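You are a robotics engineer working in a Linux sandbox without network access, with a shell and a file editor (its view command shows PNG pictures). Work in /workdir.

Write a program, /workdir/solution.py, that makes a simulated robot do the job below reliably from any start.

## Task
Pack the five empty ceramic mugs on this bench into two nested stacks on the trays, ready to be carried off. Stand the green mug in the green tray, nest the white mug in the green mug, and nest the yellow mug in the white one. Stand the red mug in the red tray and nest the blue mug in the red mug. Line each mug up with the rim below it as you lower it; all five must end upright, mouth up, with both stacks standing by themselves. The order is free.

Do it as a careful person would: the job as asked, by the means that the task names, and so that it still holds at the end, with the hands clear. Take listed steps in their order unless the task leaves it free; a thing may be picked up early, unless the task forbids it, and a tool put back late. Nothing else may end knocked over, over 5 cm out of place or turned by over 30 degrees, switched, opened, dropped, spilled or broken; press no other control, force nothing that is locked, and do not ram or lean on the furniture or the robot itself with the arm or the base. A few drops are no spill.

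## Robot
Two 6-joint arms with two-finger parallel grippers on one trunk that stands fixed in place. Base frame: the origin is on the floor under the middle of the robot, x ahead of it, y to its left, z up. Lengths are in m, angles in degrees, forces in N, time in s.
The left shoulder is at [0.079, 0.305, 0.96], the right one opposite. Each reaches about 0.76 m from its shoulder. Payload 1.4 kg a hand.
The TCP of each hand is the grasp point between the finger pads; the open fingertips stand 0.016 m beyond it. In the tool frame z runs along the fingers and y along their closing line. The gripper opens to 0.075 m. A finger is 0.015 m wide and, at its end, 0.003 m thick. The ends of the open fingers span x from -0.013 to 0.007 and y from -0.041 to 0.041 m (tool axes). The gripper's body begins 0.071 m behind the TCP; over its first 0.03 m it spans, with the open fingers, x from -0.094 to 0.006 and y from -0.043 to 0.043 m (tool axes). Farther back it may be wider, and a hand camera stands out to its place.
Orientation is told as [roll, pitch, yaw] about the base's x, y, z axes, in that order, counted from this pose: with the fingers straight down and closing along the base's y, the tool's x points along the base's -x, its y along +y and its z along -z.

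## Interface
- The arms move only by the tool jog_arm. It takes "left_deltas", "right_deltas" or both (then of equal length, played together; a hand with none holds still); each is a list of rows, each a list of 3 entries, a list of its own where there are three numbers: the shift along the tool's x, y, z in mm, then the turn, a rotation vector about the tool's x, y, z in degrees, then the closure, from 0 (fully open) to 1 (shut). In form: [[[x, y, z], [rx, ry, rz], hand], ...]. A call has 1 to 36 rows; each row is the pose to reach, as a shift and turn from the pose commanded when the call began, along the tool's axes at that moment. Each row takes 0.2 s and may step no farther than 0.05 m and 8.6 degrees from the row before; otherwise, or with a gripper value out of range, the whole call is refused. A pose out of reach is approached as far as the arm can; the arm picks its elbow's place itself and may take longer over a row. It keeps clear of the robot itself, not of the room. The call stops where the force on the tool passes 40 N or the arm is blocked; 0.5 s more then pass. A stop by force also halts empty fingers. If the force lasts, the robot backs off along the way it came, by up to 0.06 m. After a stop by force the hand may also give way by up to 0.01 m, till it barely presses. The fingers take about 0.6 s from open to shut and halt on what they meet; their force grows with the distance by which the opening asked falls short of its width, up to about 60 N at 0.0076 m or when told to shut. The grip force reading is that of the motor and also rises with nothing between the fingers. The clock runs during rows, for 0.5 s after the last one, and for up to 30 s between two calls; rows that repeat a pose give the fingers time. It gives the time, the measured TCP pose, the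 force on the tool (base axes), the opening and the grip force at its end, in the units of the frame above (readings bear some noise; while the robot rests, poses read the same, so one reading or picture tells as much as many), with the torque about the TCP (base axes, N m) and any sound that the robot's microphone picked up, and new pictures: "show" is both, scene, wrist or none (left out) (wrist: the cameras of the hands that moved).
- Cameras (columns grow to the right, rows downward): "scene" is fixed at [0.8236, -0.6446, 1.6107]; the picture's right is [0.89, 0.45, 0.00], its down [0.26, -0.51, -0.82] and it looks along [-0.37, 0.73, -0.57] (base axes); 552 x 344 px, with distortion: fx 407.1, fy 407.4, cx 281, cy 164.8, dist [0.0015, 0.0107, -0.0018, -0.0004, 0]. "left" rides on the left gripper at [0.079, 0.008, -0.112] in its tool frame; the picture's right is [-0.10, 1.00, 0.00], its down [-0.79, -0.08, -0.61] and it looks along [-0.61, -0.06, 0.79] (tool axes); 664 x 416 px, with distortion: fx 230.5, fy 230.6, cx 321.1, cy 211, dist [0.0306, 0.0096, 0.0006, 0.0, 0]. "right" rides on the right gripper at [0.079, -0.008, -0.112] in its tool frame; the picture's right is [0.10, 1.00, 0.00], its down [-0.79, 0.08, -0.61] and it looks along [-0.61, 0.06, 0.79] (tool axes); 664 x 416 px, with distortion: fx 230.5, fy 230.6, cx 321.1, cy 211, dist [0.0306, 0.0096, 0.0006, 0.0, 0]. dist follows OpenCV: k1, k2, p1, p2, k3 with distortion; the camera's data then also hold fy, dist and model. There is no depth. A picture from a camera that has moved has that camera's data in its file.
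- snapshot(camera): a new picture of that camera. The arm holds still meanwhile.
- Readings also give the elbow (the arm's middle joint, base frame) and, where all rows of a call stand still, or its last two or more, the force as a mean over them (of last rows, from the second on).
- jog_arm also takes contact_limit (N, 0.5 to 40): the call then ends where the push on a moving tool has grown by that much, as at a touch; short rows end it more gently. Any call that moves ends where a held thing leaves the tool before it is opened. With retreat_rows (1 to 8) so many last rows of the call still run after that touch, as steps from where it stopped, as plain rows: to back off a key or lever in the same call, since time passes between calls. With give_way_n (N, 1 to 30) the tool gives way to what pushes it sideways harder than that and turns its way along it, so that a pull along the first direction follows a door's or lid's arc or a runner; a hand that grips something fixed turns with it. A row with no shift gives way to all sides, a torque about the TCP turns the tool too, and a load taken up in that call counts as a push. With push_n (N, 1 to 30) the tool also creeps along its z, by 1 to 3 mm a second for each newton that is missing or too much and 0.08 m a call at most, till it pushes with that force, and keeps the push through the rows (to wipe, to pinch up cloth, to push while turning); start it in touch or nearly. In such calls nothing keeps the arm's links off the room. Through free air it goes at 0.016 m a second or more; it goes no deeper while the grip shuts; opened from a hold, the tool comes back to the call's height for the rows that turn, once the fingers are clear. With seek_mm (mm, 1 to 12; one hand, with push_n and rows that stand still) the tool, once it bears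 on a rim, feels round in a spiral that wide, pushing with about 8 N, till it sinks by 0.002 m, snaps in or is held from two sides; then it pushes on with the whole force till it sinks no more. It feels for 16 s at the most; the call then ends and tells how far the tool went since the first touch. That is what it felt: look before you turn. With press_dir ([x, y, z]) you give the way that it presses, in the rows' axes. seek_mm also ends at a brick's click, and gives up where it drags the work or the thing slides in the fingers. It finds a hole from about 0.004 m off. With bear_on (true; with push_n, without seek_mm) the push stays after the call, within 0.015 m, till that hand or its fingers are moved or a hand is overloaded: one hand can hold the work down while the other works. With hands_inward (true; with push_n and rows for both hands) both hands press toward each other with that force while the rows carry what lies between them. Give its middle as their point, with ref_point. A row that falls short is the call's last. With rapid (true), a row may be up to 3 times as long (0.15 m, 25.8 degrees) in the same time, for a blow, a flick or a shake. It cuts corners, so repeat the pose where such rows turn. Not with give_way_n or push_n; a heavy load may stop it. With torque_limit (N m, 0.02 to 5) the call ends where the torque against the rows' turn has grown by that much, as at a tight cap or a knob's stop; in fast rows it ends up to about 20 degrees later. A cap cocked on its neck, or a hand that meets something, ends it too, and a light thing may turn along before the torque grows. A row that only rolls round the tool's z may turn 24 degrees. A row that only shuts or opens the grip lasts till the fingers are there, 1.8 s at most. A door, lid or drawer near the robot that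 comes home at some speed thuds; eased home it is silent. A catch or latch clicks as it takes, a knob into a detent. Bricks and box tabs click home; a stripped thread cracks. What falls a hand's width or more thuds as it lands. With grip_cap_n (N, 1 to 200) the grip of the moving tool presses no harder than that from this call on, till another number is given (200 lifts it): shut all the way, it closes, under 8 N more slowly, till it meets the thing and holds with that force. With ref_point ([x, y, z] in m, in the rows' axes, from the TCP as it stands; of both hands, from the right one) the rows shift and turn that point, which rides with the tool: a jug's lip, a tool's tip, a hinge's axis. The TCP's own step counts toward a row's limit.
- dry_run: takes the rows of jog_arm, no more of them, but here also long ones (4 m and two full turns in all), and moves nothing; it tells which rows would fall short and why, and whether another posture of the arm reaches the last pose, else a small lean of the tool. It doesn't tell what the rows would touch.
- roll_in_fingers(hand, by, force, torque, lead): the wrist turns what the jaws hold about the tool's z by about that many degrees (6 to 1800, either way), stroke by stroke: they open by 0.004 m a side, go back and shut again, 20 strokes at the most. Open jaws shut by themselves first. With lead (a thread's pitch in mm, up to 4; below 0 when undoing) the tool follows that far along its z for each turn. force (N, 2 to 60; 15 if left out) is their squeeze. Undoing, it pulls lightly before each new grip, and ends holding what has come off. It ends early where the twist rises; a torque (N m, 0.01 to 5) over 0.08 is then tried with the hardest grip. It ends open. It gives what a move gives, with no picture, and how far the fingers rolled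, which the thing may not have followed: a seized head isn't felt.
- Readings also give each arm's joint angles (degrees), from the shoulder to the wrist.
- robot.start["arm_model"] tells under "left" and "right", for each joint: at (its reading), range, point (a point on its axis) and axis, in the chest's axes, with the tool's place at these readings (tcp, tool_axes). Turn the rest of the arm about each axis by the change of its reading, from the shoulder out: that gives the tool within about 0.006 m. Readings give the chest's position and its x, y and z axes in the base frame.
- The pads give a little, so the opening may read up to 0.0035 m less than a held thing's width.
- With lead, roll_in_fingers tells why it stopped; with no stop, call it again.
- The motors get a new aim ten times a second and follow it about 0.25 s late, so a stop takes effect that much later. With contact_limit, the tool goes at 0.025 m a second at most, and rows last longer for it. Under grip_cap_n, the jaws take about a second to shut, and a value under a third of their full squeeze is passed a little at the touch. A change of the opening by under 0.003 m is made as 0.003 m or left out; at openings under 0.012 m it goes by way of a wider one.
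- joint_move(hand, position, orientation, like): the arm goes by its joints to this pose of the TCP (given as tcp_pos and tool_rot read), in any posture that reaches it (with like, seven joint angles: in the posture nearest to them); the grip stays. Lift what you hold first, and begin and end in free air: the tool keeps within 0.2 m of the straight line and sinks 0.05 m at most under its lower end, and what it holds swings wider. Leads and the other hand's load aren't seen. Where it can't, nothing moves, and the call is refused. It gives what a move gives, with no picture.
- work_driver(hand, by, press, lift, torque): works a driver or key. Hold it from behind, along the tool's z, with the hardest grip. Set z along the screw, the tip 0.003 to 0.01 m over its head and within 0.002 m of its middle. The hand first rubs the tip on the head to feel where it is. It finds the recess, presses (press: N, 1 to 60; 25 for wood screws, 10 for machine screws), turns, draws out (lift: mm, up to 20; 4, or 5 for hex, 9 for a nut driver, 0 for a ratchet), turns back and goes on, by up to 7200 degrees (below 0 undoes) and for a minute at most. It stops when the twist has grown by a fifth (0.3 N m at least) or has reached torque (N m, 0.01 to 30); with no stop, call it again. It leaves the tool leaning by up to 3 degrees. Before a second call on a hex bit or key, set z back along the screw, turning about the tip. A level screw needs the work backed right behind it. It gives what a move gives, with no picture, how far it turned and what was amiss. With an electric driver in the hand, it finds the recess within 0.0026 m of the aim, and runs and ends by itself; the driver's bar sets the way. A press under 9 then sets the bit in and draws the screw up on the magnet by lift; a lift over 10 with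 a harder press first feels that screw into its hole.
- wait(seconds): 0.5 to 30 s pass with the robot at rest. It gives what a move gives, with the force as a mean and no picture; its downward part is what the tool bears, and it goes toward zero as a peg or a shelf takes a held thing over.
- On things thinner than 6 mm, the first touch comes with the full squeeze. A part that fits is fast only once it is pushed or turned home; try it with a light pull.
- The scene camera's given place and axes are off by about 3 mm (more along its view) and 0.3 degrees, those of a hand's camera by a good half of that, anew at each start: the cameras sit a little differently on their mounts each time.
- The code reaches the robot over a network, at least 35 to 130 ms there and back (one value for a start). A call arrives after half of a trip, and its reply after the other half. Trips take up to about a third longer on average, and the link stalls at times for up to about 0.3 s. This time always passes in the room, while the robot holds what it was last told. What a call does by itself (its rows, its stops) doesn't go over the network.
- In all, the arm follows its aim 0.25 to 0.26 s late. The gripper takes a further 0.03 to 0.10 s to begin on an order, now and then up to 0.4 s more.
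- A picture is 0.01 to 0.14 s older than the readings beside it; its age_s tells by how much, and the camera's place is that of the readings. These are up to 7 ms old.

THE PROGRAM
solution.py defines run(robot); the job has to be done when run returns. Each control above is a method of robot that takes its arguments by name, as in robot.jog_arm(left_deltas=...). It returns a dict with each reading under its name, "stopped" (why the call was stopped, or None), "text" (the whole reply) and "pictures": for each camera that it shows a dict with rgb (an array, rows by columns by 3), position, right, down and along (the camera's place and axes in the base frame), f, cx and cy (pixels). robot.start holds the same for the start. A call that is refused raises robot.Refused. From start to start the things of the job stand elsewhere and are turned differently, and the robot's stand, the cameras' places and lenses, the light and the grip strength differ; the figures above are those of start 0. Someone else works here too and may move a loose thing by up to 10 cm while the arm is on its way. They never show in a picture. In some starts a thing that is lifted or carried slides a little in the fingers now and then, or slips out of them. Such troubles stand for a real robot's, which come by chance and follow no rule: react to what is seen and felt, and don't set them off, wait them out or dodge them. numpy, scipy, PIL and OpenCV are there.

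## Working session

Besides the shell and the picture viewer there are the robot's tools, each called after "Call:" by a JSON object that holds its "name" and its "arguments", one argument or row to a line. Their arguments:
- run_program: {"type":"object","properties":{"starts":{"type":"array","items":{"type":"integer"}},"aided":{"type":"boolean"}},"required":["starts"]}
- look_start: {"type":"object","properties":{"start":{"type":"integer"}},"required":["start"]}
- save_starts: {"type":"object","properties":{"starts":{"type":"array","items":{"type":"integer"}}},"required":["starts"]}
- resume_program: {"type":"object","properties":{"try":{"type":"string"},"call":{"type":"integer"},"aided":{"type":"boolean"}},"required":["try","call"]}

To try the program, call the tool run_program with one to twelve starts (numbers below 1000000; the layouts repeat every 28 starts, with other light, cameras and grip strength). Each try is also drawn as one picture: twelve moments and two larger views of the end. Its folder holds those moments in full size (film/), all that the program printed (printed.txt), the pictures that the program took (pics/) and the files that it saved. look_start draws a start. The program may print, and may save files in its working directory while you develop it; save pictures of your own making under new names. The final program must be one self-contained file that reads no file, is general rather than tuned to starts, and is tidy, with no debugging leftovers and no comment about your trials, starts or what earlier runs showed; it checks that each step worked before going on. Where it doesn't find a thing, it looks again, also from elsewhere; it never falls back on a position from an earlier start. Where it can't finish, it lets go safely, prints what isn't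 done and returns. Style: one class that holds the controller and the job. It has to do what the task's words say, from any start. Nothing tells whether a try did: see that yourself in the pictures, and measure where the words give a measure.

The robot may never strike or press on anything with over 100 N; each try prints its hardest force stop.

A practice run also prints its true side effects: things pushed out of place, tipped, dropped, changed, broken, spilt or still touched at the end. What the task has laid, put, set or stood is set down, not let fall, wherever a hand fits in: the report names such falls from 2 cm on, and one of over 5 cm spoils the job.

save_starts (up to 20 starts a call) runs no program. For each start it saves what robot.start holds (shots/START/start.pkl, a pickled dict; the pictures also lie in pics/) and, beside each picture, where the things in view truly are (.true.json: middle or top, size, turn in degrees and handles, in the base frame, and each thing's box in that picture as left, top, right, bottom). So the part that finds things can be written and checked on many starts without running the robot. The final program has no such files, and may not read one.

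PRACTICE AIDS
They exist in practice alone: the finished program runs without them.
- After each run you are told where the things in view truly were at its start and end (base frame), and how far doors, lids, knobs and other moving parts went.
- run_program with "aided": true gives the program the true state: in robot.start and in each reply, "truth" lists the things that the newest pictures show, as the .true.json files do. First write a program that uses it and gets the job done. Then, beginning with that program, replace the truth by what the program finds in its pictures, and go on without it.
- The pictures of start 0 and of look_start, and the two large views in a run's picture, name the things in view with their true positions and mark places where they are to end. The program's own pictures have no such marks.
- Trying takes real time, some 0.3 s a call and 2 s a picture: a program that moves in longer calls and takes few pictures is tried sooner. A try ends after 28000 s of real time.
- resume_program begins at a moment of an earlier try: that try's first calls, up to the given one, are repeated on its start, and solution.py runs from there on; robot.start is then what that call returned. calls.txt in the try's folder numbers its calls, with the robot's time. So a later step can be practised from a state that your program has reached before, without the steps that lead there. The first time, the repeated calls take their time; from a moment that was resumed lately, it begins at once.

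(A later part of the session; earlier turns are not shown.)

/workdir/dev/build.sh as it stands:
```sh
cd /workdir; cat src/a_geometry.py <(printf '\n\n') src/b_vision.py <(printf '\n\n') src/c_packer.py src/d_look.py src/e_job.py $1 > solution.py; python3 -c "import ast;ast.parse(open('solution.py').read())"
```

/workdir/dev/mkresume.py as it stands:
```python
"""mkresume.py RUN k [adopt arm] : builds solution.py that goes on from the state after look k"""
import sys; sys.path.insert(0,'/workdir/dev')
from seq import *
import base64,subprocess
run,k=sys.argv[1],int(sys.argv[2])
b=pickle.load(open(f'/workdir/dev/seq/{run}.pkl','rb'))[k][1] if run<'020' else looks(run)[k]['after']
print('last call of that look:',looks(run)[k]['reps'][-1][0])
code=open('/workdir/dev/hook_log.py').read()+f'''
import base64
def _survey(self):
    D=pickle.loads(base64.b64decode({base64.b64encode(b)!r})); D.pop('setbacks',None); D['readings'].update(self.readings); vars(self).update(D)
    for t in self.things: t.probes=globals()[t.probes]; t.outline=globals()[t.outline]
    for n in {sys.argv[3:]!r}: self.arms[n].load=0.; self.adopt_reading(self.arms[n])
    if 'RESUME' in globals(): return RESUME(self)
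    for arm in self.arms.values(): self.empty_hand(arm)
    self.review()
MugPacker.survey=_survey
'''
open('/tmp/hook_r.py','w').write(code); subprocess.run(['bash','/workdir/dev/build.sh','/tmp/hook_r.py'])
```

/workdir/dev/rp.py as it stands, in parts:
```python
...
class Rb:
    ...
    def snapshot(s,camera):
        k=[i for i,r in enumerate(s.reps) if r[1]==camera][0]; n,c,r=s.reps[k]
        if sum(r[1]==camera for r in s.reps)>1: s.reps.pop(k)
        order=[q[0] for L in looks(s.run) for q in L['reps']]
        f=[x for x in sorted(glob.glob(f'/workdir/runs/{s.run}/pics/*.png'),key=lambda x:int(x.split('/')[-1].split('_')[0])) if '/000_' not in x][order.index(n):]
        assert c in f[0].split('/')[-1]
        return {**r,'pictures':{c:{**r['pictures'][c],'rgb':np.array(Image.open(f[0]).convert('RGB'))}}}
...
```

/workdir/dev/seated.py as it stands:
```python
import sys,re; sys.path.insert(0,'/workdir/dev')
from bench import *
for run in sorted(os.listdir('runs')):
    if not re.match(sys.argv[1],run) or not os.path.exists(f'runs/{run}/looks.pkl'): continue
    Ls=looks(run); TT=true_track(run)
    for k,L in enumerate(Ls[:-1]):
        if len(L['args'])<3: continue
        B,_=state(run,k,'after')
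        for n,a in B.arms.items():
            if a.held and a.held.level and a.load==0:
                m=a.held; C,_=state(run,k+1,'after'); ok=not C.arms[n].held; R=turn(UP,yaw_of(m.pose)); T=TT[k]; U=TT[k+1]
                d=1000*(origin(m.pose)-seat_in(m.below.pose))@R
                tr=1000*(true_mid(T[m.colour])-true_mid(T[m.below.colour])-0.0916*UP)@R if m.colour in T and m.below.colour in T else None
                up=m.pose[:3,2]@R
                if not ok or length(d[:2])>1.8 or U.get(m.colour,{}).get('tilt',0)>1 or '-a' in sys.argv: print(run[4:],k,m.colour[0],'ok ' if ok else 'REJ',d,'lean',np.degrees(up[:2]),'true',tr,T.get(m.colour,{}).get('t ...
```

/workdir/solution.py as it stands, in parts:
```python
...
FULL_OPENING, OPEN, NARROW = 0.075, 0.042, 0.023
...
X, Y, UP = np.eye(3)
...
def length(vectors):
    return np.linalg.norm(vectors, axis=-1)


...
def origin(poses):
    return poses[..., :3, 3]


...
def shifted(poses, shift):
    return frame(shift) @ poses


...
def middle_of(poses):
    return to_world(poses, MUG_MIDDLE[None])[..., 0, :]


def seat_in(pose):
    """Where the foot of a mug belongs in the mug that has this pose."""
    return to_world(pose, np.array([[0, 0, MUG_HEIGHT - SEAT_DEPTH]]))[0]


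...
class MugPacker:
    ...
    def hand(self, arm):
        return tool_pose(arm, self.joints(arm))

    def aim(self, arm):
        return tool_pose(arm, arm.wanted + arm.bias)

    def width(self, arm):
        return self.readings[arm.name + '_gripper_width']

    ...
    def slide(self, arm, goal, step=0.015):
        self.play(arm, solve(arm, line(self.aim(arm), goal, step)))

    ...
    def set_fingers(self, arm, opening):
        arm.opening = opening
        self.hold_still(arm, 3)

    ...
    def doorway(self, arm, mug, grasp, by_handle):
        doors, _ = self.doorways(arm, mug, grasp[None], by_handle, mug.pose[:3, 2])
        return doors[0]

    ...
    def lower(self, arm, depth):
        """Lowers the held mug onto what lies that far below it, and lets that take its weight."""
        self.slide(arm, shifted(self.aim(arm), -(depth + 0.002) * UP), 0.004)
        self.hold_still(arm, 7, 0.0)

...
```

Call:
{"name": "run_program", "arguments": {
  "starts": [140,141,142,143,144,145,146,147,148,149,150,151],
  "aided": true
}}

```text
start 140: the program ran to its end; ended at 653 s after 301 calls; force stops 0; side effects: none; picture: runs/039_start140/film.png
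truly, at the start (base frame, m): mug middle [0.44, 0.273, 0.927], turned -4.0 degrees; passed tray top [0.682, 0.371, 0.883], turned -22.0 degrees; mug middle [0.452, 0.528, 0.927], turned 114.0 degrees; mug middle [0.514, 0.151, 0.927], turned 154.0 degrees; mug middle [0.458, -0.044, 0.927], turned 53.0 degrees; repair tray top [0.745, 0.04, 0.883], turned -7.0 degrees; mug middle [0.665, -0.141, 0.927], turned 86.0 degrees; record bench beige drawer middle [0.555, 0.605, 0.757], slid to 0.0 (shut 0.0, open 0.34); passed tray middle [0.682, 0.371, 0.895], turned -22.0 degrees; record bench black drawer middle [0.555, 0.025, 0.757], slid to 0.0 (shut 0.0, open 0.34); record cleaner pump button middle [0.682, 0.525, 1.014], slid to -0.0 (shut 0.0, open 0.003)
truly, at the end (base frame, m): mug middle [0.665, 0.365, 0.931], turned -173.0 degrees; passed tray top [0.682, 0.371, 0.883], turned -22.0 degrees; mug middle [0.665, 0.364, 1.022], turned -169.0 degrees; mug middle [0.663, 0.364, 1.114], turned -172.0 degrees; mug middle [0.701, 0.021, 0.931], turned -146.0 degrees; mug middle [0.7, 0.022, 1.023], turned -153.0 degrees; record cleaner pump button middle [0.682, 0.525, 1.014], slid to -0.0 (shut 0.0, open 0.003); passed tray middle [0.682, 0.371, 0.895], turned -22.0 degrees; record cleaner vacuum switch middle [0.672, 0.585, 1.022], turned to -0.0 degrees (shut 0.0, open 50.0)
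truly, parts that move: record bench beige drawer slides from 0 (shut) to 340 (open) mm: 0 at the start, 0 to 0 on the way, 0 at the end; record bench black drawer slides from 0 (shut) to 340 (open) mm: 0 at the start, 0 to 0 on the way, 0 at the end; record cleaner pump button slides from 0 (shut) to 3 (open) mm: -0 at the start, -0 to -0 on the way, -0 at the end; record cleaner vacuum switch turns from 0 (shut) to 50 (open) degrees: -0 at the start, -0 to -0 on the way, -0 at the end; velvet lips slides from 0 (shut) to 5 (open) mm: -0 at the start, -0 to -0 on the way, -0 at the end; suction wand turns from 0 (shut) to 85 (open) degrees: 0 at the start, 0 to 0 on the way, 0 at the end; record cleaner platter turns from 0 (shut) to 360 (open) degrees: 0 at the start, 0 to 0 on the way, 0 at the end; record cleaner motor switch turns from 0 (shut) to 50 (open) degrees: -0 at the start, -0 to -0 on the way, -0 at the end
Both stacks stand.

start 141: the program ran to its end; ended at 747 s after 366 calls; force stops 0; side effects: none; picture: runs/039_start141/film.png
truly, at the start (base frame, m): mug middle [0.463, 0.326, 0.927], turned 110.0 degrees; passed tray top [0.65, 0.192, 0.884], turned 0.0 degrees; mug middle [0.491, 0.467, 0.927], turned -12.0 degrees; mug middle [0.528, 0.052, 0.927], turned 0.0 degrees; mug middle [0.458, -0.215, 0.927], turned 6.0 degrees; repair tray top [0.67, -0.12, 0.883], turned -2.0 degrees; mug middle [0.65, -0.282, 0.927], turned -93.0 degrees; velvet brush middle [0.507, 0.705, 0.896], turned -90.0 degrees; record bench black drawer middle [0.555, -0.175, 0.757], slid to 0.0 (shut 0.0, open 0.34); record bench beige drawer middle [0.555, 0.405, 0.757], slid to 0.0 (shut 0.0, open 0.34); repair tray middle [0.67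, -0.12, 0.895], turned -2.0 degrees
truly, at the end (base frame, m): mug middle [0.639, 0.2, 0.933], turned 171.0 degrees; passed tray top [0.65, 0.192, 0.884], turned 0.0 degrees; mug middle [0.639, 0.199, 1.024], turned 170.0 degrees; mug middle [0.64, 0.198, 1.116], turned 170.0 degrees; mug middle [0.656, -0.122, 0.931], turned -164.0 degrees; repair tray top [0.67, -0.12, 0.883], turned -2.0 degrees; mug middle [0.657, -0.123, 1.023], turned -161.0 degrees; record cleaner vacuum switch middle [0.672, 0.385, 1.022], turned to -0.0 degrees (shut 0.0, open 50.0); record cleaner pump button middle [0.682, 0.325, 1.014], slid to -0.0 (shut 0.0, open 0.003); passed tray middle [0.65, 0.192, 0.896], turned 0.0 degrees; repair tray middle [0.67, -0.12, 0.895], turned -2.0 degrees; record bench black drawer middle [0.555, -0.175, 0.757], slid to 0.0 (shut 0.0, open 0.34); record bench beige drawer middle [0.555, 0.405, 0.757], slid to 0.0 (shut 0.0, open 0.34)
truly, parts that move: record bench black drawer slides from 0 (shut) to 340 (open) mm: 0 at the start, 0 to 0 on the way, 0 at the end; record bench beige drawer slides from 0 (shut) to 340 (open) mm: 0 at the start, 0 to 0 on the way, 0 at the end; record cleaner pump button slides from 0 (shut) to 3 (open) mm: -0 at the start, -0 to -0 on the way, -0 at the end; record cleaner vacuum switch turns from 0 (shut) to 50 (open) degrees: -0 at the start, -0 to -0 on the way, -0 at the end; velvet lips slides from 0 (shut) to 5 (open) mm: -0 at the start, -0 to -0 on the way, -0 at the end; suction wand turns from 0 (shut) to 85 (open) degrees: 0 at the start, 0 to 0 on the way, 0 at the end; record cleaner motor switch turns from 0 (shut) to 50 (open) degrees: -0 at the start, -0 to -0 on the way, -0 at the end; record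 cleaner platter turns from 0 (shut) to 360 (open) degrees: 0 at the start, 0 to 0 on the way, 0 at the end
Both stacks stand.

start 142: the program ran to its end; ended at 733 s after 386 calls; force stops 0; side effects: none; picture: runs/039_start142/film.png
truly, at the start (base frame, m): mug middle [0.541, 0.065, 0.927], turned -65.0 degrees; passed tray top [0.806, 0.082, 0.883], turned 0.0 degrees; mug middle [0.615, 0.248, 0.927], turned -6.0 degrees; mug middle [0.617, -0.096, 0.927], turned -175.0 degrees; mug middle [0.533, -0.242, 0.927], turned 103.0 degrees; repair tray top [0.732, -0.253, 0.883], turned 178.0 degrees; mug middle [0.568, -0.467, 0.927], turned 163.0 degrees; record bench beige drawer middle [0.655, 0.405, 0.757], slid to 0.0 (shut 0.0, open 0.34); record bench black drawer middle [0.655, -0.175, 0.757], slid to 0.0 (shut 0.0, open 0.34); repair tray middle [0.732, -0.253, 0.895], turned 178.0 degrees; record cleaner pump button middle [0.782, 0.325, 1.014], slid to -0.0 (shut 0.0, open 0.003)
truly, at the end (base frame, m): mug middle [0.772, 0.104, 0.931], turned 163.0 degrees; passed tray top [0.806, 0.082, 0.883], turned 0.0 degrees; mug middle [0.772, 0.104, 1.023], turned 162.0 degrees; mug middle [0.772, 0.102, 1.114], turned 163.0 degrees; mug middle [0.721, -0.253, 0.931], turned -177.0 degrees; repair tray top [0.732, -0.253, 0.883], turned 178.0 degrees; mug middle [0.721, -0.254, 1.023], turned -175.0 degrees; record cleaner vacuum switch middle [0.772, 0.385, 1.022], turned to -0.0 degrees (shut 0.0, open 50.0)
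truly, parts that move: record bench beige drawer slides from 0 (shut) to 340 (open) mm: 0 at the start, 0 to 0 on the way, 0 at the end; record bench black drawer slides from 0 (shut) to 340 (open) mm: 0 at the start, 0 to 0 on the way, 0 at the end; record cleaner pump button slides from 0 (shut) to 3 (open) mm: -0 at the start, -0 to -0 on the way, -0 at the end; record cleaner vacuum switch turns from 0 (shut) to 50 (open) degrees: -0 at the start, -0 to -0 on the way, -0 at the end; velvet lips slides from 0 (shut) to 5 (open) mm: -0 at the start, -0 to -0 on the way, -0 at the end; suction wand turns from 0 (shut) to 85 (open) degrees: 0 at the start, 0 to 0 on the way, 0 at the end
Setback with the yellow mug: it has slipped out of the fingers
Both stacks stand.

start 143: the program ran to its end; ended at 881 s after 412 calls; force stops 0; side effects: none; picture: runs/039_start143/film.png
truly, at the start (base frame, m): mug middle [0.399, 0.224, 0.927], turned 23.0 degrees; passed tray top [0.699, 0.223, 0.883], turned -96.0 degrees; mug middle [0.507, 0.368, 0.927], turned -53.0 degrees; mug middle [0.437, 0.099, 0.927], turned 18.0 degrees; mug middle [0.474, -0.046, 0.927], turned -73.0 degrees; repair tray top [0.701, -0.036, 0.883], turned 20.0 degrees; mug middle [0.508, -0.218, 0.927], turned 93.0 degrees; record bench beige drawer middle [0.505, 0.655, 0.757], slid to 0.0 (shut 0.0, open 0.34); record bench black drawer middle [0.505, 0.075, 0.757], slid to 0.0 (shut 0.0, open 0.34); record cleaner pump button middle [0.632, 0.575, 1.014], slid to -0.0 (shut 0.0, open 0.003); passed tray middle [0.699, 0.223, 0.895], turned -96.0 degrees
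truly, at the end (base frame, m): mug middle [0.688, 0.222, 0.931], turned 173.0 degrees; passed tray top [0.699, 0.223, 0.883], turned -97.0 degrees; mug middle [0.687, 0.222, 1.022], turned 174.0 degrees; mug middle [0.685, 0.221, 1.114], turned 174.0 degrees; mug middle [0.685, -0.044, 0.931], turned -164.0 degrees; repair tray top [0.701, -0.036, 0.883], turned 20.0 degrees; mug middle [0.685, -0.045, 1.023], turned -159.0 degrees; record cleaner pump button middle [0.632, 0.575, 1.014], slid to -0.0 (shut 0.0, open 0.003); passed tray middle [0.699, 0.223, 0.895], turned -97.0 degrees; record cleaner vacuum switch middle [0.622, 0.635, 1.022], turned to -0.0 degrees (shut 0.0, open 50.0)
truly, parts that move: record bench beige drawer slides from 0 (shut) to 340 (open) mm: 0 at the start, 0 to 0 on the way, 0 at the end; record bench black drawer slides from 0 (shut) to 340 (open) mm: 0 at the start, 0 to 0 on the way, 0 at the end; record cleaner pump button slides from 0 (shut) to 3 (open) mm: -0 at the start, -0 to -0 on the way, -0 at the end; record cleaner vacuum switch turns from 0 (shut) to 50 (open) degrees: -0 at the start, -0 to -0 on the way, -0 at the end; velvet lips slides from 0 (shut) to 5 (open) mm: -0 at the start, -0 to -0 on the way, -0 at the end; suction wand turns from 0 (shut) to 85 (open) degrees: 0 at the start, 0 to 0 on the way, 0 at the end
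Setback with the white mug: it has not stayed upright in its place
Both stacks stand.

start 144: the program ran to its end; ended at 674 s after 307 calls; force stops 0; side effects: none; picture: runs/039_start144/film.png
truly, at the start (base frame, m): mug middle [0.435, 0.046, 0.927], turned 7.0 degrees; passed tray top [0.695, 0.096, 0.883], turned 149.0 degrees; mug middle [0.472, 0.202, 0.927], turned -14.0 degrees; mug middle [0.498, -0.092, 0.927], turned 3.0 degrees; mug middle [0.488, -0.259, 0.927], turned -177.0 degrees; repair tray top [0.788, -0.232, 0.883], turned -1.0 degrees; mug middle [0.503, -0.396, 0.927], turned 97.0 degrees; record bench beige drawer middle [0.555, 0.405, 0.757], slid to 0.0 (shut 0.0, open 0.34); record bench black drawer middle [0.555, -0.175, 0.757], slid to 0.0 (shut 0.0, open 0.34); record cleaner pump button middle [0.682, 0.325, 1.014], slid to -0.0 (shut 0.0, open 0.003); passed tray middle [0.695, 0.096, 0.895], turned 149.0 degrees; velvet brush middle [0.507, 0.705, 0.896], turned -90.0 degrees
truly, at the end (base frame, m): mug middle [0.691, 0.097, 0.931], turned 174.0 degrees; passed tray top [0.695, 0.096, 0.883], turned 149.0 degrees; mug middle [0.692, 0.101, 1.023], turned 162.0 degrees; mug middle [0.693, 0.101, 1.114], turned 162.0 degrees; mug middle [0.761, -0.236, 0.931], turned -171.0 degrees; repair tray top [0.788, -0.232, 0.883], turned -1.0 degrees; mug middle [0.761, -0.235, 1.023], turned -175.0 degrees; record cleaner vacuum switch middle [0.672, 0.385, 1.022], turned to -0.0 degrees (shut 0.0, open 50.0); record cleaner pump button middle [0.682, 0.325, 1.014], slid to -0.0 (shut 0.0, open 0.003); velvet lips middle [0.761, 0.325, 1.034], slid to -0.0 (shut 0.0, open 0.005); record bench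 black drawer middle [0.555, -0.175, 0.757], slid to 0.0 (shut 0.0, open 0.34); record bench beige drawer middle [0.555, 0.405, 0.757], slid to 0.0 (shut 0.0, open 0.34)
truly, parts that move: record bench beige drawer slides from 0 (shut) to 340 (open) mm: 0 at the start, 0 to 0 on the way, 0 at the end; record bench black drawer slides from 0 (shut) to 340 (open) mm: 0 at the start, 0 to 0 on the way, 0 at the end; record cleaner pump button slides from 0 (shut) to 3 (open) mm: -0 at the start, -0 to -0 on the way, -0 at the end; velvet lips slides from 0 (shut) to 5 (open) mm: -0 at the start, -0 to -0 on the way, -0 at the end; record cleaner vacuum switch turns from 0 (shut) to 50 (open) degrees: -0 at the start, -0 to -0 on the way, -0 at the end; suction wand turns from 0 (shut) to 85 (open) degrees: 0 at the start, 0 to 0 on the way, 0 at the end
Both stacks stand.

start 145: the program ran to its end; ended at 890 s after 360 calls; force stops 0; side effects: none; picture: runs/039_start145/film.png
truly, at the start (base frame, m): mug middle [0.553, 0.108, 0.927], turned -78.0 degrees; passed tray top [0.706, 0.14, 0.883], turned -87.0 degrees; mug middle [0.572, 0.351, 0.927], turned -37.0 degrees; mug middle [0.434, -0.018, 0.927], turned -86.0 degrees; mug middle [0.459, -0.168, 0.927], turned -90.0 degrees; repair tray top [0.619, -0.15, 0.883], turned 0.0 degrees; mug middle [0.683, -0.318, 0.927], turned -127.0 degrees; record bench beige drawer middle [0.555, 0.405, 0.757], slid to 0.0 (shut 0.0, open 0.34); record bench black drawer middle [0.555, -0.175, 0.757], slid to 0.0 (shut 0.0, open 0.34); repair tray middle [0.619, -0.15, 0.895], turned 0.0 degrees; record cleaner pump button middle [0.682, 0.325, 1.014], slid to -0.0 (shut 0.0, open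 0.003); passed tray middle [0.706, 0.14, 0.895], turned -87.0 degrees
truly, at the end (base frame, m): mug middle [0.691, 0.149, 0.931], turned 148.0 degrees; passed tray top [0.706, 0.14, 0.883], turned -87.0 degrees; mug middle [0.688, 0.145, 1.022], turned 166.0 degrees; mug middle [0.684, 0.145, 1.114], turned 167.0 degrees; mug middle [0.606, -0.154, 0.931], turned -167.0 degrees; repair tray top [0.619, -0.15, 0.883], turned 0.0 degrees; mug middle [0.606, -0.156, 1.023], turned -163.0 degrees; record cleaner vacuum switch middle [0.672, 0.385, 1.022], turned to -0.0 degrees (shut 0.0, open 50.0); record cleaner pump button middle [0.682, 0.325, 1.014], slid to -0.0 (shut 0.0, open 0.003); repair tray middle [0.619, -0.15, 0.895], turned 0.0 degrees; velvet lips middle [0.761, 0.325, 1.034], slid to -0.0 (shut 0.0, open 0.005); record bench beige drawer middle [0.555, 0.405, 0.757], slid to 0.0 (shut 0.0, open 0.34); record bench black drawer middle [0.555, -0.175, 0.757], slid to 0.0 (shut 0.0, open 0.34)
truly, parts that move: record bench beige drawer slides from 0 (shut) to 340 (open) mm: 0 at the start, 0 to 0 on the way, 0 at the end; record bench black drawer slides from 0 (shut) to 340 (open) mm: 0 at the start, 0 to 0 on the way, 0 at the end; record cleaner pump button slides from 0 (shut) to 3 (open) mm: -0 at the start, -0 to -0 on the way, -0 at the end; velvet lips slides from 0 (shut) to 5 (open) mm: -0 at the start, -0 to -0 on the way, -0 at the end; record cleaner vacuum switch turns from 0 (shut) to 50 (open) degrees: -0 at the start, -0 to -0 on the way, -0 at the end; suction wand turns from 0 (shut) to 85 (open) degrees: 0 at the start, 0 to 0 on the way, 0 at the end; record cleaner platter turns from 0 (shut) to 360 (open) degrees: 0 at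 the start, 0 to 0 on the way, 0 at the end; record cleaner motor switch turns from 0 (shut) to 50 (open) degrees: -0 at the start, -0 to -0 on the way, -0 at the end
Both stacks stand.

start 146: the program ran to its end; ended at 651 s after 322 calls; force stops 0; side effects: none; picture: runs/039_start146/film.png
truly, at the start (base frame, m): mug middle [0.397, 0.252, 0.927], turned 180.0 degrees; passed tray top [0.6, 0.131, 0.883], turned 0.0 degrees; mug middle [0.524, 0.294, 0.927], turned -69.0 degrees; mug middle [0.452, -0.049, 0.927], turned 176.0 degrees; mug middle [0.404, -0.231, 0.927], turned -143.0 degrees; repair tray top [0.639, -0.167, 0.883], turned -93.0 degrees; mug middle [0.558, -0.339, 0.927], turned 0.0 degrees; record bench beige drawer middle [0.505, 0.555, 0.757], slid to 0.0 (shut 0.0, open 0.34); passed tray middle [0.6, 0.131, 0.895], turned 0.0 degrees; repair tray middle [0.639, -0.167, 0.895], turned -93.0 degrees; record bench black drawer middle [0.505, -0.025, 0.757], slid to 0.0 (shut 0.0, open 0.34)
truly, at the end (base frame, m): mug middle [0.585, 0.132, 0.931], turned 163.0 degrees; passed tray top [0.6, 0.131, 0.883], turned 0.0 degrees; mug middle [0.585, 0.132, 1.023], turned 163.0 degrees; mug middle [0.586, 0.131, 1.115], turned 164.0 degrees; mug middle [0.634, -0.174, 0.931], turned -155.0 degrees; repair tray top [0.639, -0.167, 0.883], turned -93.0 degrees; mug middle [0.633, -0.169, 1.024], turned -170.0 degrees; record cleaner pump button middle [0.632, 0.475, 1.014], slid to -0.0 (shut 0.0, open 0.003); record cleaner vacuum switch middle [0.622, 0.535, 1.022], turned to -0.0 degrees (shut 0.0, open 50.0); passed tray middle [0.6, 0.131, 0.895], turned 0.0 degrees; repair tray middle [0.639, -0.167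, 0.895], turned -93.0 degrees; velvet lips middle [0.711, 0.475, 1.034], slid to -0.0 (shut 0.0, open 0.005); suction wand middle [0.75, 0.476, 1.043], turned to 0.0 degrees (shut 0.0, open 85.0)
truly, parts that move: record bench beige drawer slides from 0 (shut) to 340 (open) mm: 0 at the start, 0 to 0 on the way, 0 at the end; record bench black drawer slides from 0 (shut) to 340 (open) mm: 0 at the start, 0 to 0 on the way, 0 at the end; record cleaner pump button slides from 0 (shut) to 3 (open) mm: -0 at the start, -0 to -0 on the way, -0 at the end; record cleaner vacuum switch turns from 0 (shut) to 50 (open) degrees: -0 at the start, -0 to -0 on the way, -0 at the end; suction wand turns from 0 (shut) to 85 (open) degrees: 0 at the start, 0 to 0 on the way, 0 at the end; velvet lips slides from 0 (shut) to 5 (open) mm: -0 at the start, -0 to -0 on the way, -0 at the end; record cleaner platter turns from 0 (shut) to 360 (open) degrees: 0 at the start, 0 to 0 on the way, 0 at the end
Setback with the white mug: it has not stayed upright in its place
Setback with the yellow mug: it has slipped out of the fingers
Both stacks stand.

start 147: the program ran to its end; ended at 650 s after 309 calls; force stops 0; side effects: none; picture: runs/039_start147/film.png
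truly, at the start (base frame, m): mug middle [0.46, 0.165, 0.927], turned 79.0 degrees; passed tray top [0.666, 0.128, 0.883], turned 179.0 degrees; mug middle [0.587, 0.313, 0.927], turned -78.0 degrees; mug middle [0.452, 0.009, 0.927], turned -65.0 degrees; mug middle [0.453, -0.135, 0.927], turned 167.0 degrees; repair tray top [0.681, -0.061, 0.883], turned -176.0 degrees; mug middle [0.649, -0.422, 0.927], turned 16.0 degrees; record bench beige drawer middle [0.555, 0.455, 0.757], slid to 0.0 (shut 0.0, open 0.34); record bench black drawer middle [0.555, -0.125, 0.757], slid to 0.0 (shut 0.0, open 0.34); passed tray middle [0.666, 0.128, 0.895], turned 179.0 degrees; record cleaner pump button middle [0.682, 0.375, 1.014], slid to -0.0 (shut 0.0, open 0.003); repair tray middle [0.681, -0.061, 0.895], turned -176.0 degrees
truly, at the end (base frame, m): mug middle [0.655, 0.13, 0.931], turned 158.0 degrees; passed tray top [0.666, 0.128, 0.883], turned 179.0 degrees; mug middle [0.653, 0.128, 1.022], turned 164.0 degrees; mug middle [0.651, 0.129, 1.114], turned 160.0 degrees; mug middle [0.67, -0.066, 0.931], turned -158.0 degrees; repair tray top [0.681, -0.061, 0.883], turned -176.0 degrees; mug middle [0.67, -0.066, 1.023], turned -159.0 degrees; record cleaner pump button middle [0.682, 0.375, 1.014], slid to -0.0 (shut 0.0, open 0.003); record cleaner vacuum switch middle [0.672, 0.435, 1.022], turned to -0.0 degrees (shut 0.0, open 50.0); velvet lips middle [0.761, 0.375, 1.034], slid to -0.0 (shut 0.0, open 0.005); passed tray middle [0.666, 0.128, 0.895], turned 179.0 degrees
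truly, parts that move: record bench beige drawer slides from 0 (shut) to 340 (open) mm: 0 at the start, 0 to 0 on the way, 0 at the end; record bench black drawer slides from 0 (shut) to 340 (open) mm: 0 at the start, 0 to 0 on the way, 0 at the end; record cleaner pump button slides from 0 (shut) to 3 (open) mm: -0 at the start, -0 to -0 on the way, -0 at the end; record cleaner vacuum switch turns from 0 (shut) to 50 (open) degrees: -0 at the start, -0 to -0 on the way, -0 at the end; velvet lips slides from 0 (shut) to 5 (open) mm: -0 at the start, -0 to -0 on the way, -0 at the end; suction wand turns from 0 (shut) to 85 (open) degrees: 0 at the start, 0 to 0 on the way, 0 at the end; record cleaner platter turns from 0 (shut) to 360 (open) degrees: 0 at the start, 0 to 0 on the way, 0 at the end; record cleaner motor switch turns from 0 (shut) to 50 (open) degrees: -0 at the start, -0 to -0 on the way, -0 at the end
Both stacks stand.

start 148: the program ran to its end; ended at 745 s after 332 calls; force stops 0; side effects: none; picture: runs/039_start148/film.png
truly, at the start (base frame, m): mug middle [0.429, 0.263, 0.927], turned 92.0 degrees; passed tray top [0.65, 0.192, 0.884], turned 0.0 degrees; mug middle [0.579, 0.454, 0.927], turned 22.0 degrees; mug middle [0.463, 0.05, 0.927], turned 102.0 degrees; mug middle [0.496, -0.141, 0.927], turned 50.0 degrees; repair tray top [0.693, -0.056, 0.883], turned -96.0 degrees; mug middle [0.565, -0.382, 0.927], turned 99.0 degrees; record bench beige drawer middle [0.555, 0.405, 0.757], slid to 0.0 (shut 0.0, open 0.34); record bench black drawer middle [0.555, -0.175, 0.757], slid to 0.0 (shut 0.0, open 0.34); velvet brush middle [0.507, 0.705, 0.896], turned -90.0 degrees; passed tray middle [0.65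, 0.192, 0.896], turned 0.0 degrees; record cleaner pump button middle [0.682, 0.325, 1.014], slid to -0.0 (shut 0.0, open 0.003)
truly, at the end (base frame, m): mug middle [0.634, 0.194, 0.933], turned 169.0 degrees; passed tray top [0.65, 0.192, 0.884], turned 0.0 degrees; mug middle [0.633, 0.193, 1.023], turned 171.0 degrees; mug middle [0.629, 0.192, 1.115], turned 171.0 degrees; mug middle [0.683, -0.072, 0.931], turned -138.0 degrees; repair tray top [0.693, -0.056, 0.883], turned -96.0 degrees; mug middle [0.68, -0.066, 1.023], turned -161.0 degrees; record cleaner vacuum switch middle [0.672, 0.385, 1.022], turned to -0.0 degrees (shut 0.0, open 50.0); record cleaner pump button middle [0.682, 0.325, 1.014], slid to -0.0 (shut 0.0, open 0.003); passed tray middle [0.65, 0.192, 0.896], turned 0.0 degrees; record bench beige drawer middle [0.555, 0.405, 0.757], slid to 0.0 (shut 0.0, open 0.34); record bench black drawer middle [0.555, -0.175, 0.757], slid to 0.0 (shut 0.0, open 0.34)
truly, parts that move: record bench beige drawer slides from 0 (shut) to 340 (open) mm: 0 at the start, 0 to 0 on the way, 0 at the end; record bench black drawer slides from 0 (shut) to 340 (open) mm: 0 at the start, 0 to 0 on the way, 0 at the end; record cleaner pump button slides from 0 (shut) to 3 (open) mm: -0 at the start, -0 to -0 on the way, -0 at the end; record cleaner vacuum switch turns from 0 (shut) to 50 (open) degrees: -0 at the start, -0 to -0 on the way, -0 at the end; velvet lips slides from 0 (shut) to 5 (open) mm: -0 at the start, -0 to -0 on the way, -0 at the end; suction wand turns from 0 (shut) to 85 (open) degrees: 0 at the start, 0 to 0 on the way, 0 at the end; record cleaner platter turns from 0 (shut) to 360 (open) degrees: 0 at the start, 0 to 0 on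 the way, 0 at the end; record cleaner motor switch turns from 0 (shut) to 50 (open) degrees: -0 at the start, -0 to -0 on the way, -0 at the end
Both stacks stand.

start 149: the program ran to its end; ended at 556 s after 245 calls; force stops 0; side effects: none; picture: runs/039_start149/film.png
truly, at the start (base frame, m): mug middle [0.432, 0.247, 0.927], turned 160.0 degrees; passed tray top [0.703, 0.272, 0.883], turned 75.0 degrees; mug middle [0.507, 0.524, 0.927], turned -162.0 degrees; mug middle [0.406, 0.076, 0.927], turned -95.0 degrees; mug middle [0.399, -0.131, 0.927], turned -100.0 degrees; repair tray top [0.732, -0.094, 0.883], turned -174.0 degrees; mug middle [0.484, -0.314, 0.927], turned -143.0 degrees; record bench beige drawer middle [0.505, 0.555, 0.757], slid to 0.0 (shut 0.0, open 0.34); record bench black drawer middle [0.505, -0.025, 0.757], slid to 0.0 (shut 0.0, open 0.34); record cleaner pump button middle [0.632, 0.475, 1.014], slid to -0.0 (shut 0.0, open 0.003); passed tray middle [0.703, 0.272, 0.895], turned 75.0 degrees
truly, at the end (base frame, m): mug middle [0.69, 0.265, 0.931], turned -155.0 degrees; passed tray top [0.703, 0.272, 0.883], turned 75.0 degrees; mug middle [0.688, 0.274, 1.022], turned 176.0 degrees; mug middle [0.686, 0.273, 1.115], turned 176.0 degrees; mug middle [0.723, -0.097, 0.931], turned -164.0 degrees; repair tray top [0.732, -0.094, 0.883], turned -174.0 degrees; mug middle [0.723, -0.097, 1.023], turned -164.0 degrees; record cleaner pump button middle [0.632, 0.475, 1.014], slid to -0.0 (shut 0.0, open 0.003); record cleaner vacuum switch middle [0.622, 0.535, 1.022], turned to -0.0 degrees (shut 0.0, open 50.0); velvet lips middle [0.711, 0.475, 1.034], slid to -0.0 (shut 0.0, open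 0.005); passed tray middle [0.703, 0.272, 0.895], turned 75.0 degrees; suction wand middle [0.75, 0.476, 1.043], turned to 0.0 degrees (shut 0.0, open 85.0)
truly, parts that move: record bench beige drawer slides from 0 (shut) to 340 (open) mm: 0 at the start, 0 to 0 on the way, 0 at the end; record bench black drawer slides from 0 (shut) to 340 (open) mm: 0 at the start, 0 to 0 on the way, 0 at the end; record cleaner pump button slides from 0 (shut) to 3 (open) mm: -0 at the start, -0 to -0 on the way, -0 at the end; velvet lips slides from 0 (shut) to 5 (open) mm: -0 at the start, -0 to -0 on the way, -0 at the end; suction wand turns from 0 (shut) to 85 (open) degrees: 0 at the start, 0 to 0 on the way, 0 at the end; record cleaner vacuum switch turns from 0 (shut) to 50 (open) degrees: -0 at the start, -0 to -0 on the way, -0 at the end; record cleaner platter turns from 0 (shut) to 360 (open) degrees: 0 at the start, 0 to 0 on the way, 0 at the end; record cleaner motor switch turns from 0 (shut) to 50 (open) degrees: -0 at the start, -0 to -0 on the way, -0 at the end
Both stacks stand.

start 150: the program ran to its end; ended at 549 s after 251 calls; force stops 0; side effects: none; picture: runs/039_start150/film.png
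truly, at the start (base frame, m): mug middle [0.471, 0.133, 0.927], turned -78.0 degrees; passed tray top [0.65, 0.099, 0.883], turned 0.0 degrees; mug middle [0.525, 0.393, 0.927], turned -148.0 degrees; mug middle [0.431, -0.051, 0.927], turned 110.0 degrees; mug middle [0.441, -0.236, 0.927], turned -45.0 degrees; repair tray top [0.65, -0.181, 0.883], turned 0.0 degrees; mug middle [0.637, -0.356, 0.927], turned 133.0 degrees; record bench beige drawer middle [0.555, 0.405, 0.757], slid to 0.0 (shut 0.0, open 0.34); record bench black drawer middle [0.555, -0.175, 0.757], slid to 0.0 (shut 0.0, open 0.34); passed tray middle [0.65, 0.099, 0.895], turned 0.0 degrees; repair tray middle [0.65, -0.181, 0.895], turned 0.0 degrees
truly, at the end (base frame, m): mug middle [0.639, 0.101, 0.931], turned 160.0 degrees; passed tray top [0.65, 0.099, 0.883], turned 0.0 degrees; mug middle [0.639, 0.101, 1.023], turned 160.0 degrees; mug middle [0.638, 0.102, 1.114], turned 160.0 degrees; mug middle [0.637, -0.186, 0.931], turned -164.0 degrees; repair tray top [0.65, -0.181, 0.883], turned 0.0 degrees; mug middle [0.636, -0.184, 1.023], turned -169.0 degrees; record cleaner vacuum switch middle [0.672, 0.385, 1.022], turned to -0.0 degrees (shut 0.0, open 50.0); record cleaner pump button middle [0.682, 0.325, 1.014], slid to -0.0 (shut 0.0, open 0.003); repair tray middle [0.65, -0.181, 0.895], turned 0.0 degrees; velvet lips middle [0.761, 0.325, 1.034], slid to -0.0 (shut 0.0, open 0.005); passed tray middle [0.65, 0.099, 0.895], turned 0.0 degrees; record bench beige drawer middle [0.555, 0.405, 0.757], slid to 0.0 (shut 0.0, open 0.34); record bench black drawer middle [0.555, -0.175, 0.757], slid to 0.0 (shut 0.0, open 0.34)
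truly, parts that move: record bench beige drawer slides from 0 (shut) to 340 (open) mm: 0 at the start, 0 to 0 on the way, 0 at the end; record bench black drawer slides from 0 (shut) to 340 (open) mm: 0 at the start, 0 to 0 on the way, 0 at the end; record cleaner pump button slides from 0 (shut) to 3 (open) mm: -0 at the start, -0 to -0 on the way, -0 at the end; record cleaner vacuum switch turns from 0 (shut) to 50 (open) degrees: -0 at the start, -0 to -0 on the way, -0 at the end; velvet lips slides from 0 (shut) to 5 (open) mm: -0 at the start, -0 to -0 on the way, -0 at the end; suction wand turns from 0 (shut) to 85 (open) degrees: 0 at the start, 0 to 0 on the way, 0 at the end; record cleaner platter turns from 0 (shut) to 360 (open) degrees: 0 at the start, 0 to 0 on the way, 0 at the end; record cleaner motor switch turns from 0 (shut) to 50 (open) degrees: -0 at the start, -0 to -0 on the way, -0 at the end
Both stacks stand.

start 151: the program ran to its end; ended at 919 s after 436 calls; force stops 0; side effects: none; picture: runs/039_start151/film.png
truly, at the start (base frame, m): mug middle [0.435, 0.028, 0.927], turned 90.0 degrees; passed tray top [0.595, 0.03, 0.883], turned 0.0 degrees; mug middle [0.482, 0.29, 0.927], turned 57.0 degrees; mug middle [0.499, -0.11, 0.927], turned 3.0 degrees; mug middle [0.435, -0.268, 0.927], turned -90.0 degrees; repair tray top [0.67, -0.271, 0.883], turned -5.0 degrees; mug middle [0.604, -0.434, 0.927], turned 26.0 degrees; record bench beige drawer middle [0.555, 0.305, 0.757], slid to 0.0 (shut 0.0, open 0.34); record bench black drawer middle [0.555, -0.275, 0.757], slid to 0.0 (shut 0.0, open 0.34); velvet brush middle [0.507, 0.605, 0.896], turned -90.0 degrees; repair tray middle [0.67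, -0.271, 0.895], turned -5.0 degrees; passed tray middle [0.595, 0.03, 0.895], turned 0.0 degrees; record cleaner pump button middle [0.682, 0.225, 1.014], slid to -0.0 (shut 0.0, open 0.003)
truly, at the end (base frame, m): mug middle [0.586, 0.034, 0.931], turned 153.0 degrees; passed tray top [0.595, 0.03, 0.883], turned 0.0 degrees; mug middle [0.586, 0.034, 1.023], turned 155.0 degrees; mug middle [0.585, 0.034, 1.114], turned 152.0 degrees; mug middle [0.655, -0.275, 0.931], turned -176.0 degrees; repair tray top [0.67, -0.271, 0.883], turned -5.0 degrees; mug middle [0.656, -0.275, 1.023], turned -175.0 degrees; record cleaner vacuum switch middle [0.672, 0.285, 1.022], turned to -0.0 degrees (shut 0.0, open 50.0); record cleaner pump button middle [0.682, 0.225, 1.014], slid to -0.0 (shut 0.0, open 0.003); repair tray middle [0.67, -0.271, 0.895], turned -5.0 degrees; velvet brush middle [0.507, 0.605, 0.896], turned -90.0 degrees; record bench beige drawer middle [0.555, 0.305, 0.757], slid to 0.0 (shut 0.0, open 0.34); record bench black drawer middle [0.555, -0.275, 0.757], slid to 0.0 (shut 0.0, open 0.34); record cleaner motor switch middle [0.672, 0.555, 1.022], turned to -0.0 degrees (shut 0.0, open 50.0); passed tray middle [0.595, 0.03, 0.895], turned 0.0 degrees
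truly, parts that move: record bench beige drawer slides from 0 (shut) to 340 (open) mm: 0 at the start, 0 to 0 on the way, 0 at the end; record bench black drawer slides from 0 (shut) to 340 (open) mm: 0 at the start, 0 to 0 on the way, 0 at the end; record cleaner pump button slides from 0 (shut) to 3 (open) mm: -0 at the start, -0 to -0 on the way, -0 at the end; record cleaner vacuum switch turns from 0 (shut) to 50 (open) degrees: -0 at the start, -0 to -0 on the way, -0 at the end; record cleaner motor switch turns from 0 (shut) to 50 (open) degrees: -0 at the start, -0 to -0 on the way, -0 at the end; velvet lips slides from 0 (shut) to 5 (open) mm: -0 at the start, -0 to -0 on the way, -0 at the end; suction wand turns from 0 (shut) to 85 (open) degrees: 0 at the start, 0 to 0 on the way, 0 at the end; record cleaner platter turns from 0 (shut) to 360 (open) degrees: 0 at the start, 0 to 0 on the way, 0 at the end
Setback with the blue mug: it has not stayed upright in its place
Both stacks stand.
```

```bash
cd /workdir; for s in 143 146 151; do echo == $s; grep -B11 -A6 "not stayed" runs/039_start$s/log.txt | grep -v "empty_hand\|watch" | sed 's/ held w13.[0-9]//; s/ e[0-9]*\/[0-9]*//' | cut -c1-130; done; python3 dev/seated.py '039'
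```

```text
== 143
224  nest 
227   look#48 3s white~193mm/28° tilt0.5 z119 pitch55
230   look#49 2s white~95mm/16° tilt0.4 z125 pitch55 white-seat [-4.6  5.8 29.7] t0.4
234   look#50 9s tilt0.2 z125 pitch55 white-seat [-5.4  5.4 29.5] t0.2
241   look#51 8s white~12mm/1° tilt0.2 z115 pitch55 white-seat [-1.1  1.1 20.1] t0.2
247   look#52 6s white~8mm/0° tilt0.0 z107 pitch55 white-seat [-1.1  0.3 11.9] t0.0
247   lower 
252   look#53 5s white~12mm/0° tilt0.1 z95 pitch55 white-seat [-0.9  0.3 -0.6] t0.1
252   let_go 
257   look#54 8s white~5mm/16° white-seat [3.  0.3 2. ] t4.9
     ! advance it has not stayed upright in its place
262 review#55 2s g68/173P w132/174 y113/161 r56/171P b176/198P white-seat [ 3.1 -0.1  1.7] t4.1
262 advance white
265  look#56 2s white~1mm/12° white-seat [ 1.6 -0.2  1.1] t2.9
269  look#57 2s white~1mm/6° white-seat [1.  0.4 0.3] t2.9
== 146
167   look#37 3s white~155mm/13° tilt2.0 z117 pitch58
170   look#38 4s white~90mm/16° tilt9.1 z121 pitch67 white-seat [-13.2   7.   26.1] t9.1
173   look#39 3s white~17mm/8° tilt1.1 z115 pitch66 white-seat [-0.8 -0.1 20.1] t1.1
177   look#40 3s tilt0.6 z114 pitch66 white-seat [-0.2 -0.8 18.8] t0.6
182   look#41 4s white~4mm/1° tilt0.3 z117 pitch66 white-seat [-1.4  0.3 22.2] t0.3
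186   look#42 3s white~13mm/1° tilt0.1 z105 pitch66 white-seat [-0.8  1.3  9.7] t0.1
186   lower 
191   look#43 4s white~11mm/1° tilt0.4 z94 pitch66 white-seat [ 0.3 -0.1 -0.7] t0.4
191   let_go 
196   look#44 4s white~3mm/7° white-seat [ 2.9 -1.1 -1. ] t7.9
     ! advance it has not stayed upright in its place
201 review#45 2s g57/164P w139/182 y153/232 r33/151P b142/167P white-seat [ 3.7 -1.  -0.7] t7.9
201 advance white
204  look#46 3s white-seat [ 2.8 -0.8 -0.3] t7.4
208  look#47 5s white-seat [ 2.4 -0.7  0. ] t7.0
== 151
135   lower 
140   look#31 3s blue~5mm/1° tilt0.6 z97 pitch55 blue-seat [ 3.4 -1.1  1.7] t0.6
144   look#32 3s blue~21mm/1° tilt0.3 z117 pitch55 blue-seat [-2.9 -0.4 21.9] t0.3
147   look#33 2s blue~13mm/0° tilt0.3 z130 pitch55 blue-seat [-2.  -0.9 34.7] t0.3
154   look#34 3s blue~12mm/1° tilt0.8 z118 pitch55 blue-seat [ 1.   2.5 23.3] t0.8
161   look#35 4s blue~11mm/0° tilt0.5 z107 pitch55 blue-seat [ 1.  -0.  12.4] t0.5
165   look#36 3s blue~4mm/1° tilt0.1 z104 pitch55 blue-seat [-0.8 -0.4  8.8] t0.1
165   lower 
170   look#37 2s blue~11mm/0° tilt0.1 z93 pitch55 blue-seat [ 0.  -0.3 -2. ] t0.1
170   let_go 
175   look#38 1s blue~2mm/5° blue-seat [ 1.5  0.5 -1.6] t5.6
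     ! advance it has not stayed upright in its place
180 review#39 2s g155/232 w100/145 y145/202 r51/172P b186/208 blue-seat [ 1.5  1.4 -1.2] t5.6
180 advance green
183  look#40 2s blue-seat [ 1.5  1.4 -1.1] t5.6
189  look#41 3s blue-seat [ 1.5  1.5 -0.9] t5.5
start141 73 y REJ [-0.5  0.1  3.4] lean [ 0.6 -0.3] true [-1.3  1.8  0.4] 1 then 
start142 49 w ok  [-0.1  0.1 -1.3] lean [-0.  -0.2] true [-1.   0.1  0.4] 2 then 2
start145 67 y REJ [-1.8  0.8  1.9] lean [ 1.2 -0.9] true [ 1.  -0.1 -0.6] 1 then 
start146 21 b ok  [ 1.7  0.5 -1.2] lean [-2.5 -0.2] true [-0.9 -0.4 -4.1] 4 then 4
start146 43 w ok  [-0.4  0.  -0.7] lean [0.4 0.1] true [-1.9 -0.6  0.4] 1 then 6
start146 53 w ok  [ 1.8 -0.4 -1. ] lean [-0.9  0.1] true [0.  0.  1.4] 2 then 2
start146 69 y ok  [-1.2  0.7  0.6] lean [-1.1 -0.2] true [-1.2  0.3  0.4] 2 then 2
start147 62 y ok  [ 1.7  0.5 -0.6] lean [ 0.  -0.2] true [2.2 0.9 0.4] 1 then 1
start148 31 b ok  [ 1.3  0.2 -0.5] lean [-1.  -0.3] true [0.7 1.3 0.4] 2 then 2
start148 59 w ok  [-1.5  1.  -1.6] lean [-0.1 -0.8] true [-0.4  1.3 -0.6] 0 then 0
start148 69 y ok  [ 2.   0.5 -0.9] lean [-0.4 -0.7] true [2.7 1.3 2.5] 1 then 2
start149 17 b ok  [ 0.3  0.2 -0.8] lean [-0.3  0.1] true [0.  0.  0.4] 2 then 2
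start151 26 b REJ [-2.7 -0.1  1.6] lean [0.8 0.2] true [-3.9  0.9  3.4] 0 then 
start151 31 b REJ [-3.4  1.3  1.7] lean [0.6 0. ] true [-4.9  1.9  4.4] 0 then 
start151 37 b ok  [ 0.   0.3 -2. ] lean [ 0.1 -0.1] true [-1.  -0.6  0.4] 1 then 5
start151 62 w ok  [ 1.7  0.4 -0.7] lean [-1.4 -0.1] true [ 0.8  0.9 -2.4] 3 then 3
start151 78 y REJ [-2.   0.7  0.8] lean [ 0.4 -0.2] true [-3.1  0.2 -1.6] 1 then 
```

```bash
cd /workdir; cat > dev/exp_rel.py <<'EOF'
def RESUME(self):
    arm=[a for a in self.arms.values() if a.held][0]; mug=arm.held; h0=self.hand(arm)
    def tru(tag):
        r=self.robot.snapshot(camera='scene'); t=min((t for t in r['truth'] if t['name']=='mug'),key=lambda t:length(np.array(t['centre'])-middle_of(mug.pose)))
        print(tag,'hand',1000*(origin(self.hand(arm))-origin(h0)),f"true {np.array(t['centre'])*1000} tilt {t.get('tilt',0)} w{1000*self.width(arm):.0f}")
    tru('hover')
    self.lower(arm, (origin(mug.pose) - seat_in(mug.below.pose))[2]); tru('lowered')
    if EASE: self.slide(arm,shifted(self.aim(arm),EASE*UP),.002); tru('eased')
    self.set_fingers(arm, OPEN); tru('open')
    arm.held=None
    self.slide(arm, self.doorway(arm, mug, self.aim(arm), True), 0.01); tru('back')
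    raise RuntimeError('done')
EOF
python3 dev/mkresume.py 039_start146 42; (echo EASE=0; cat dev/exp_rel.py) >> solution.py
```

```text
last call of that look: 186
```

Call:
{"name": "resume_program", "arguments": {
  "try": "039_start146",
  "call": 186,
  "aided": true
}}

```text
start 146: the program ran to its end; ended at 369 s after 8 calls; force stops 0; side effects: none; picture: runs/040_start146/film.png
truly, at the start (base frame, m): mug middle [0.397, 0.252, 0.927], turned 180.0 degrees; passed tray top [0.6, 0.131, 0.883], turned 0.0 degrees; mug middle [0.524, 0.294, 0.927], turned -69.0 degrees; mug middle [0.452, -0.049, 0.927], turned 176.0 degrees; mug middle [0.404, -0.231, 0.927], turned -143.0 degrees; repair tray top [0.639, -0.167, 0.883], turned -93.0 degrees; mug middle [0.558, -0.339, 0.927], turned 0.0 degrees; record bench beige drawer middle [0.505, 0.555, 0.757], slid to 0.0 (shut 0.0, open 0.34); passed tray middle [0.6, 0.131, 0.895], turned 0.0 degrees; repair tray middle [0.639, -0.167, 0.895], turned -93.0 degrees; record bench black drawer middle [0.505, -0.025, 0.757], slid to 0.0 (shut 0.0, open 0.34)
truly, at the end (base frame, m): mug middle [0.585, 0.132, 0.931], turned 163.0 degrees; passed tray top [0.6, 0.131, 0.883], turned 0.0 degrees; mug middle [0.583, 0.133, 1.021], turned 163.0 degrees; mug middle [0.452, -0.049, 0.927], turned 176.0 degrees; mug middle [0.634, -0.174, 0.931], turned -155.0 degrees; mug middle [0.633, -0.169, 1.024], turned -170.0 degrees; passed tray middle [0.6, 0.131, 0.895], turned 0.0 degrees; repair tray middle [0.639, -0.167, 0.895], turned -93.0 degrees; record bench black drawer middle [0.505, -0.025, 0.757], slid to 0.0 (shut 0.0, open 0.34); distilled water beaker middle [0.857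, 0.026, 0.945], turned 0.0 degrees; record cleaner pump button middle [0.632, 0.475, 1.014], slid to -0.0 (shut 0.0, open 0.003)
truly, parts that move: record bench beige drawer slides from 0 (shut) to 340 (open) mm: 0 at the start, 0 to 0 on the way, 0 at the end; record bench black drawer slides from 0 (shut) to 340 (open) mm: 0 at the start, 0 to 0 on the way, 0 at the end; record cleaner pump button slides from 0 (shut) to 3 (open) mm: -0 at the start, -0 to -0 on the way, -0 at the end
hover hand [0. 0. 0.] true [ 586.  133. 1034.] tilt 1 w14
lowered hand [  0.1  -0.5 -12.2] true [ 587.  132. 1024.] tilt 1 w14
open hand [  0.1  -0.8 -12.4] true [ 583.  133. 1021.] tilt 7 w42
back hand [-18.8   5.2  24.9] true [ 583.  133. 1021.] tilt 7 w42
Nothing is done: done
```

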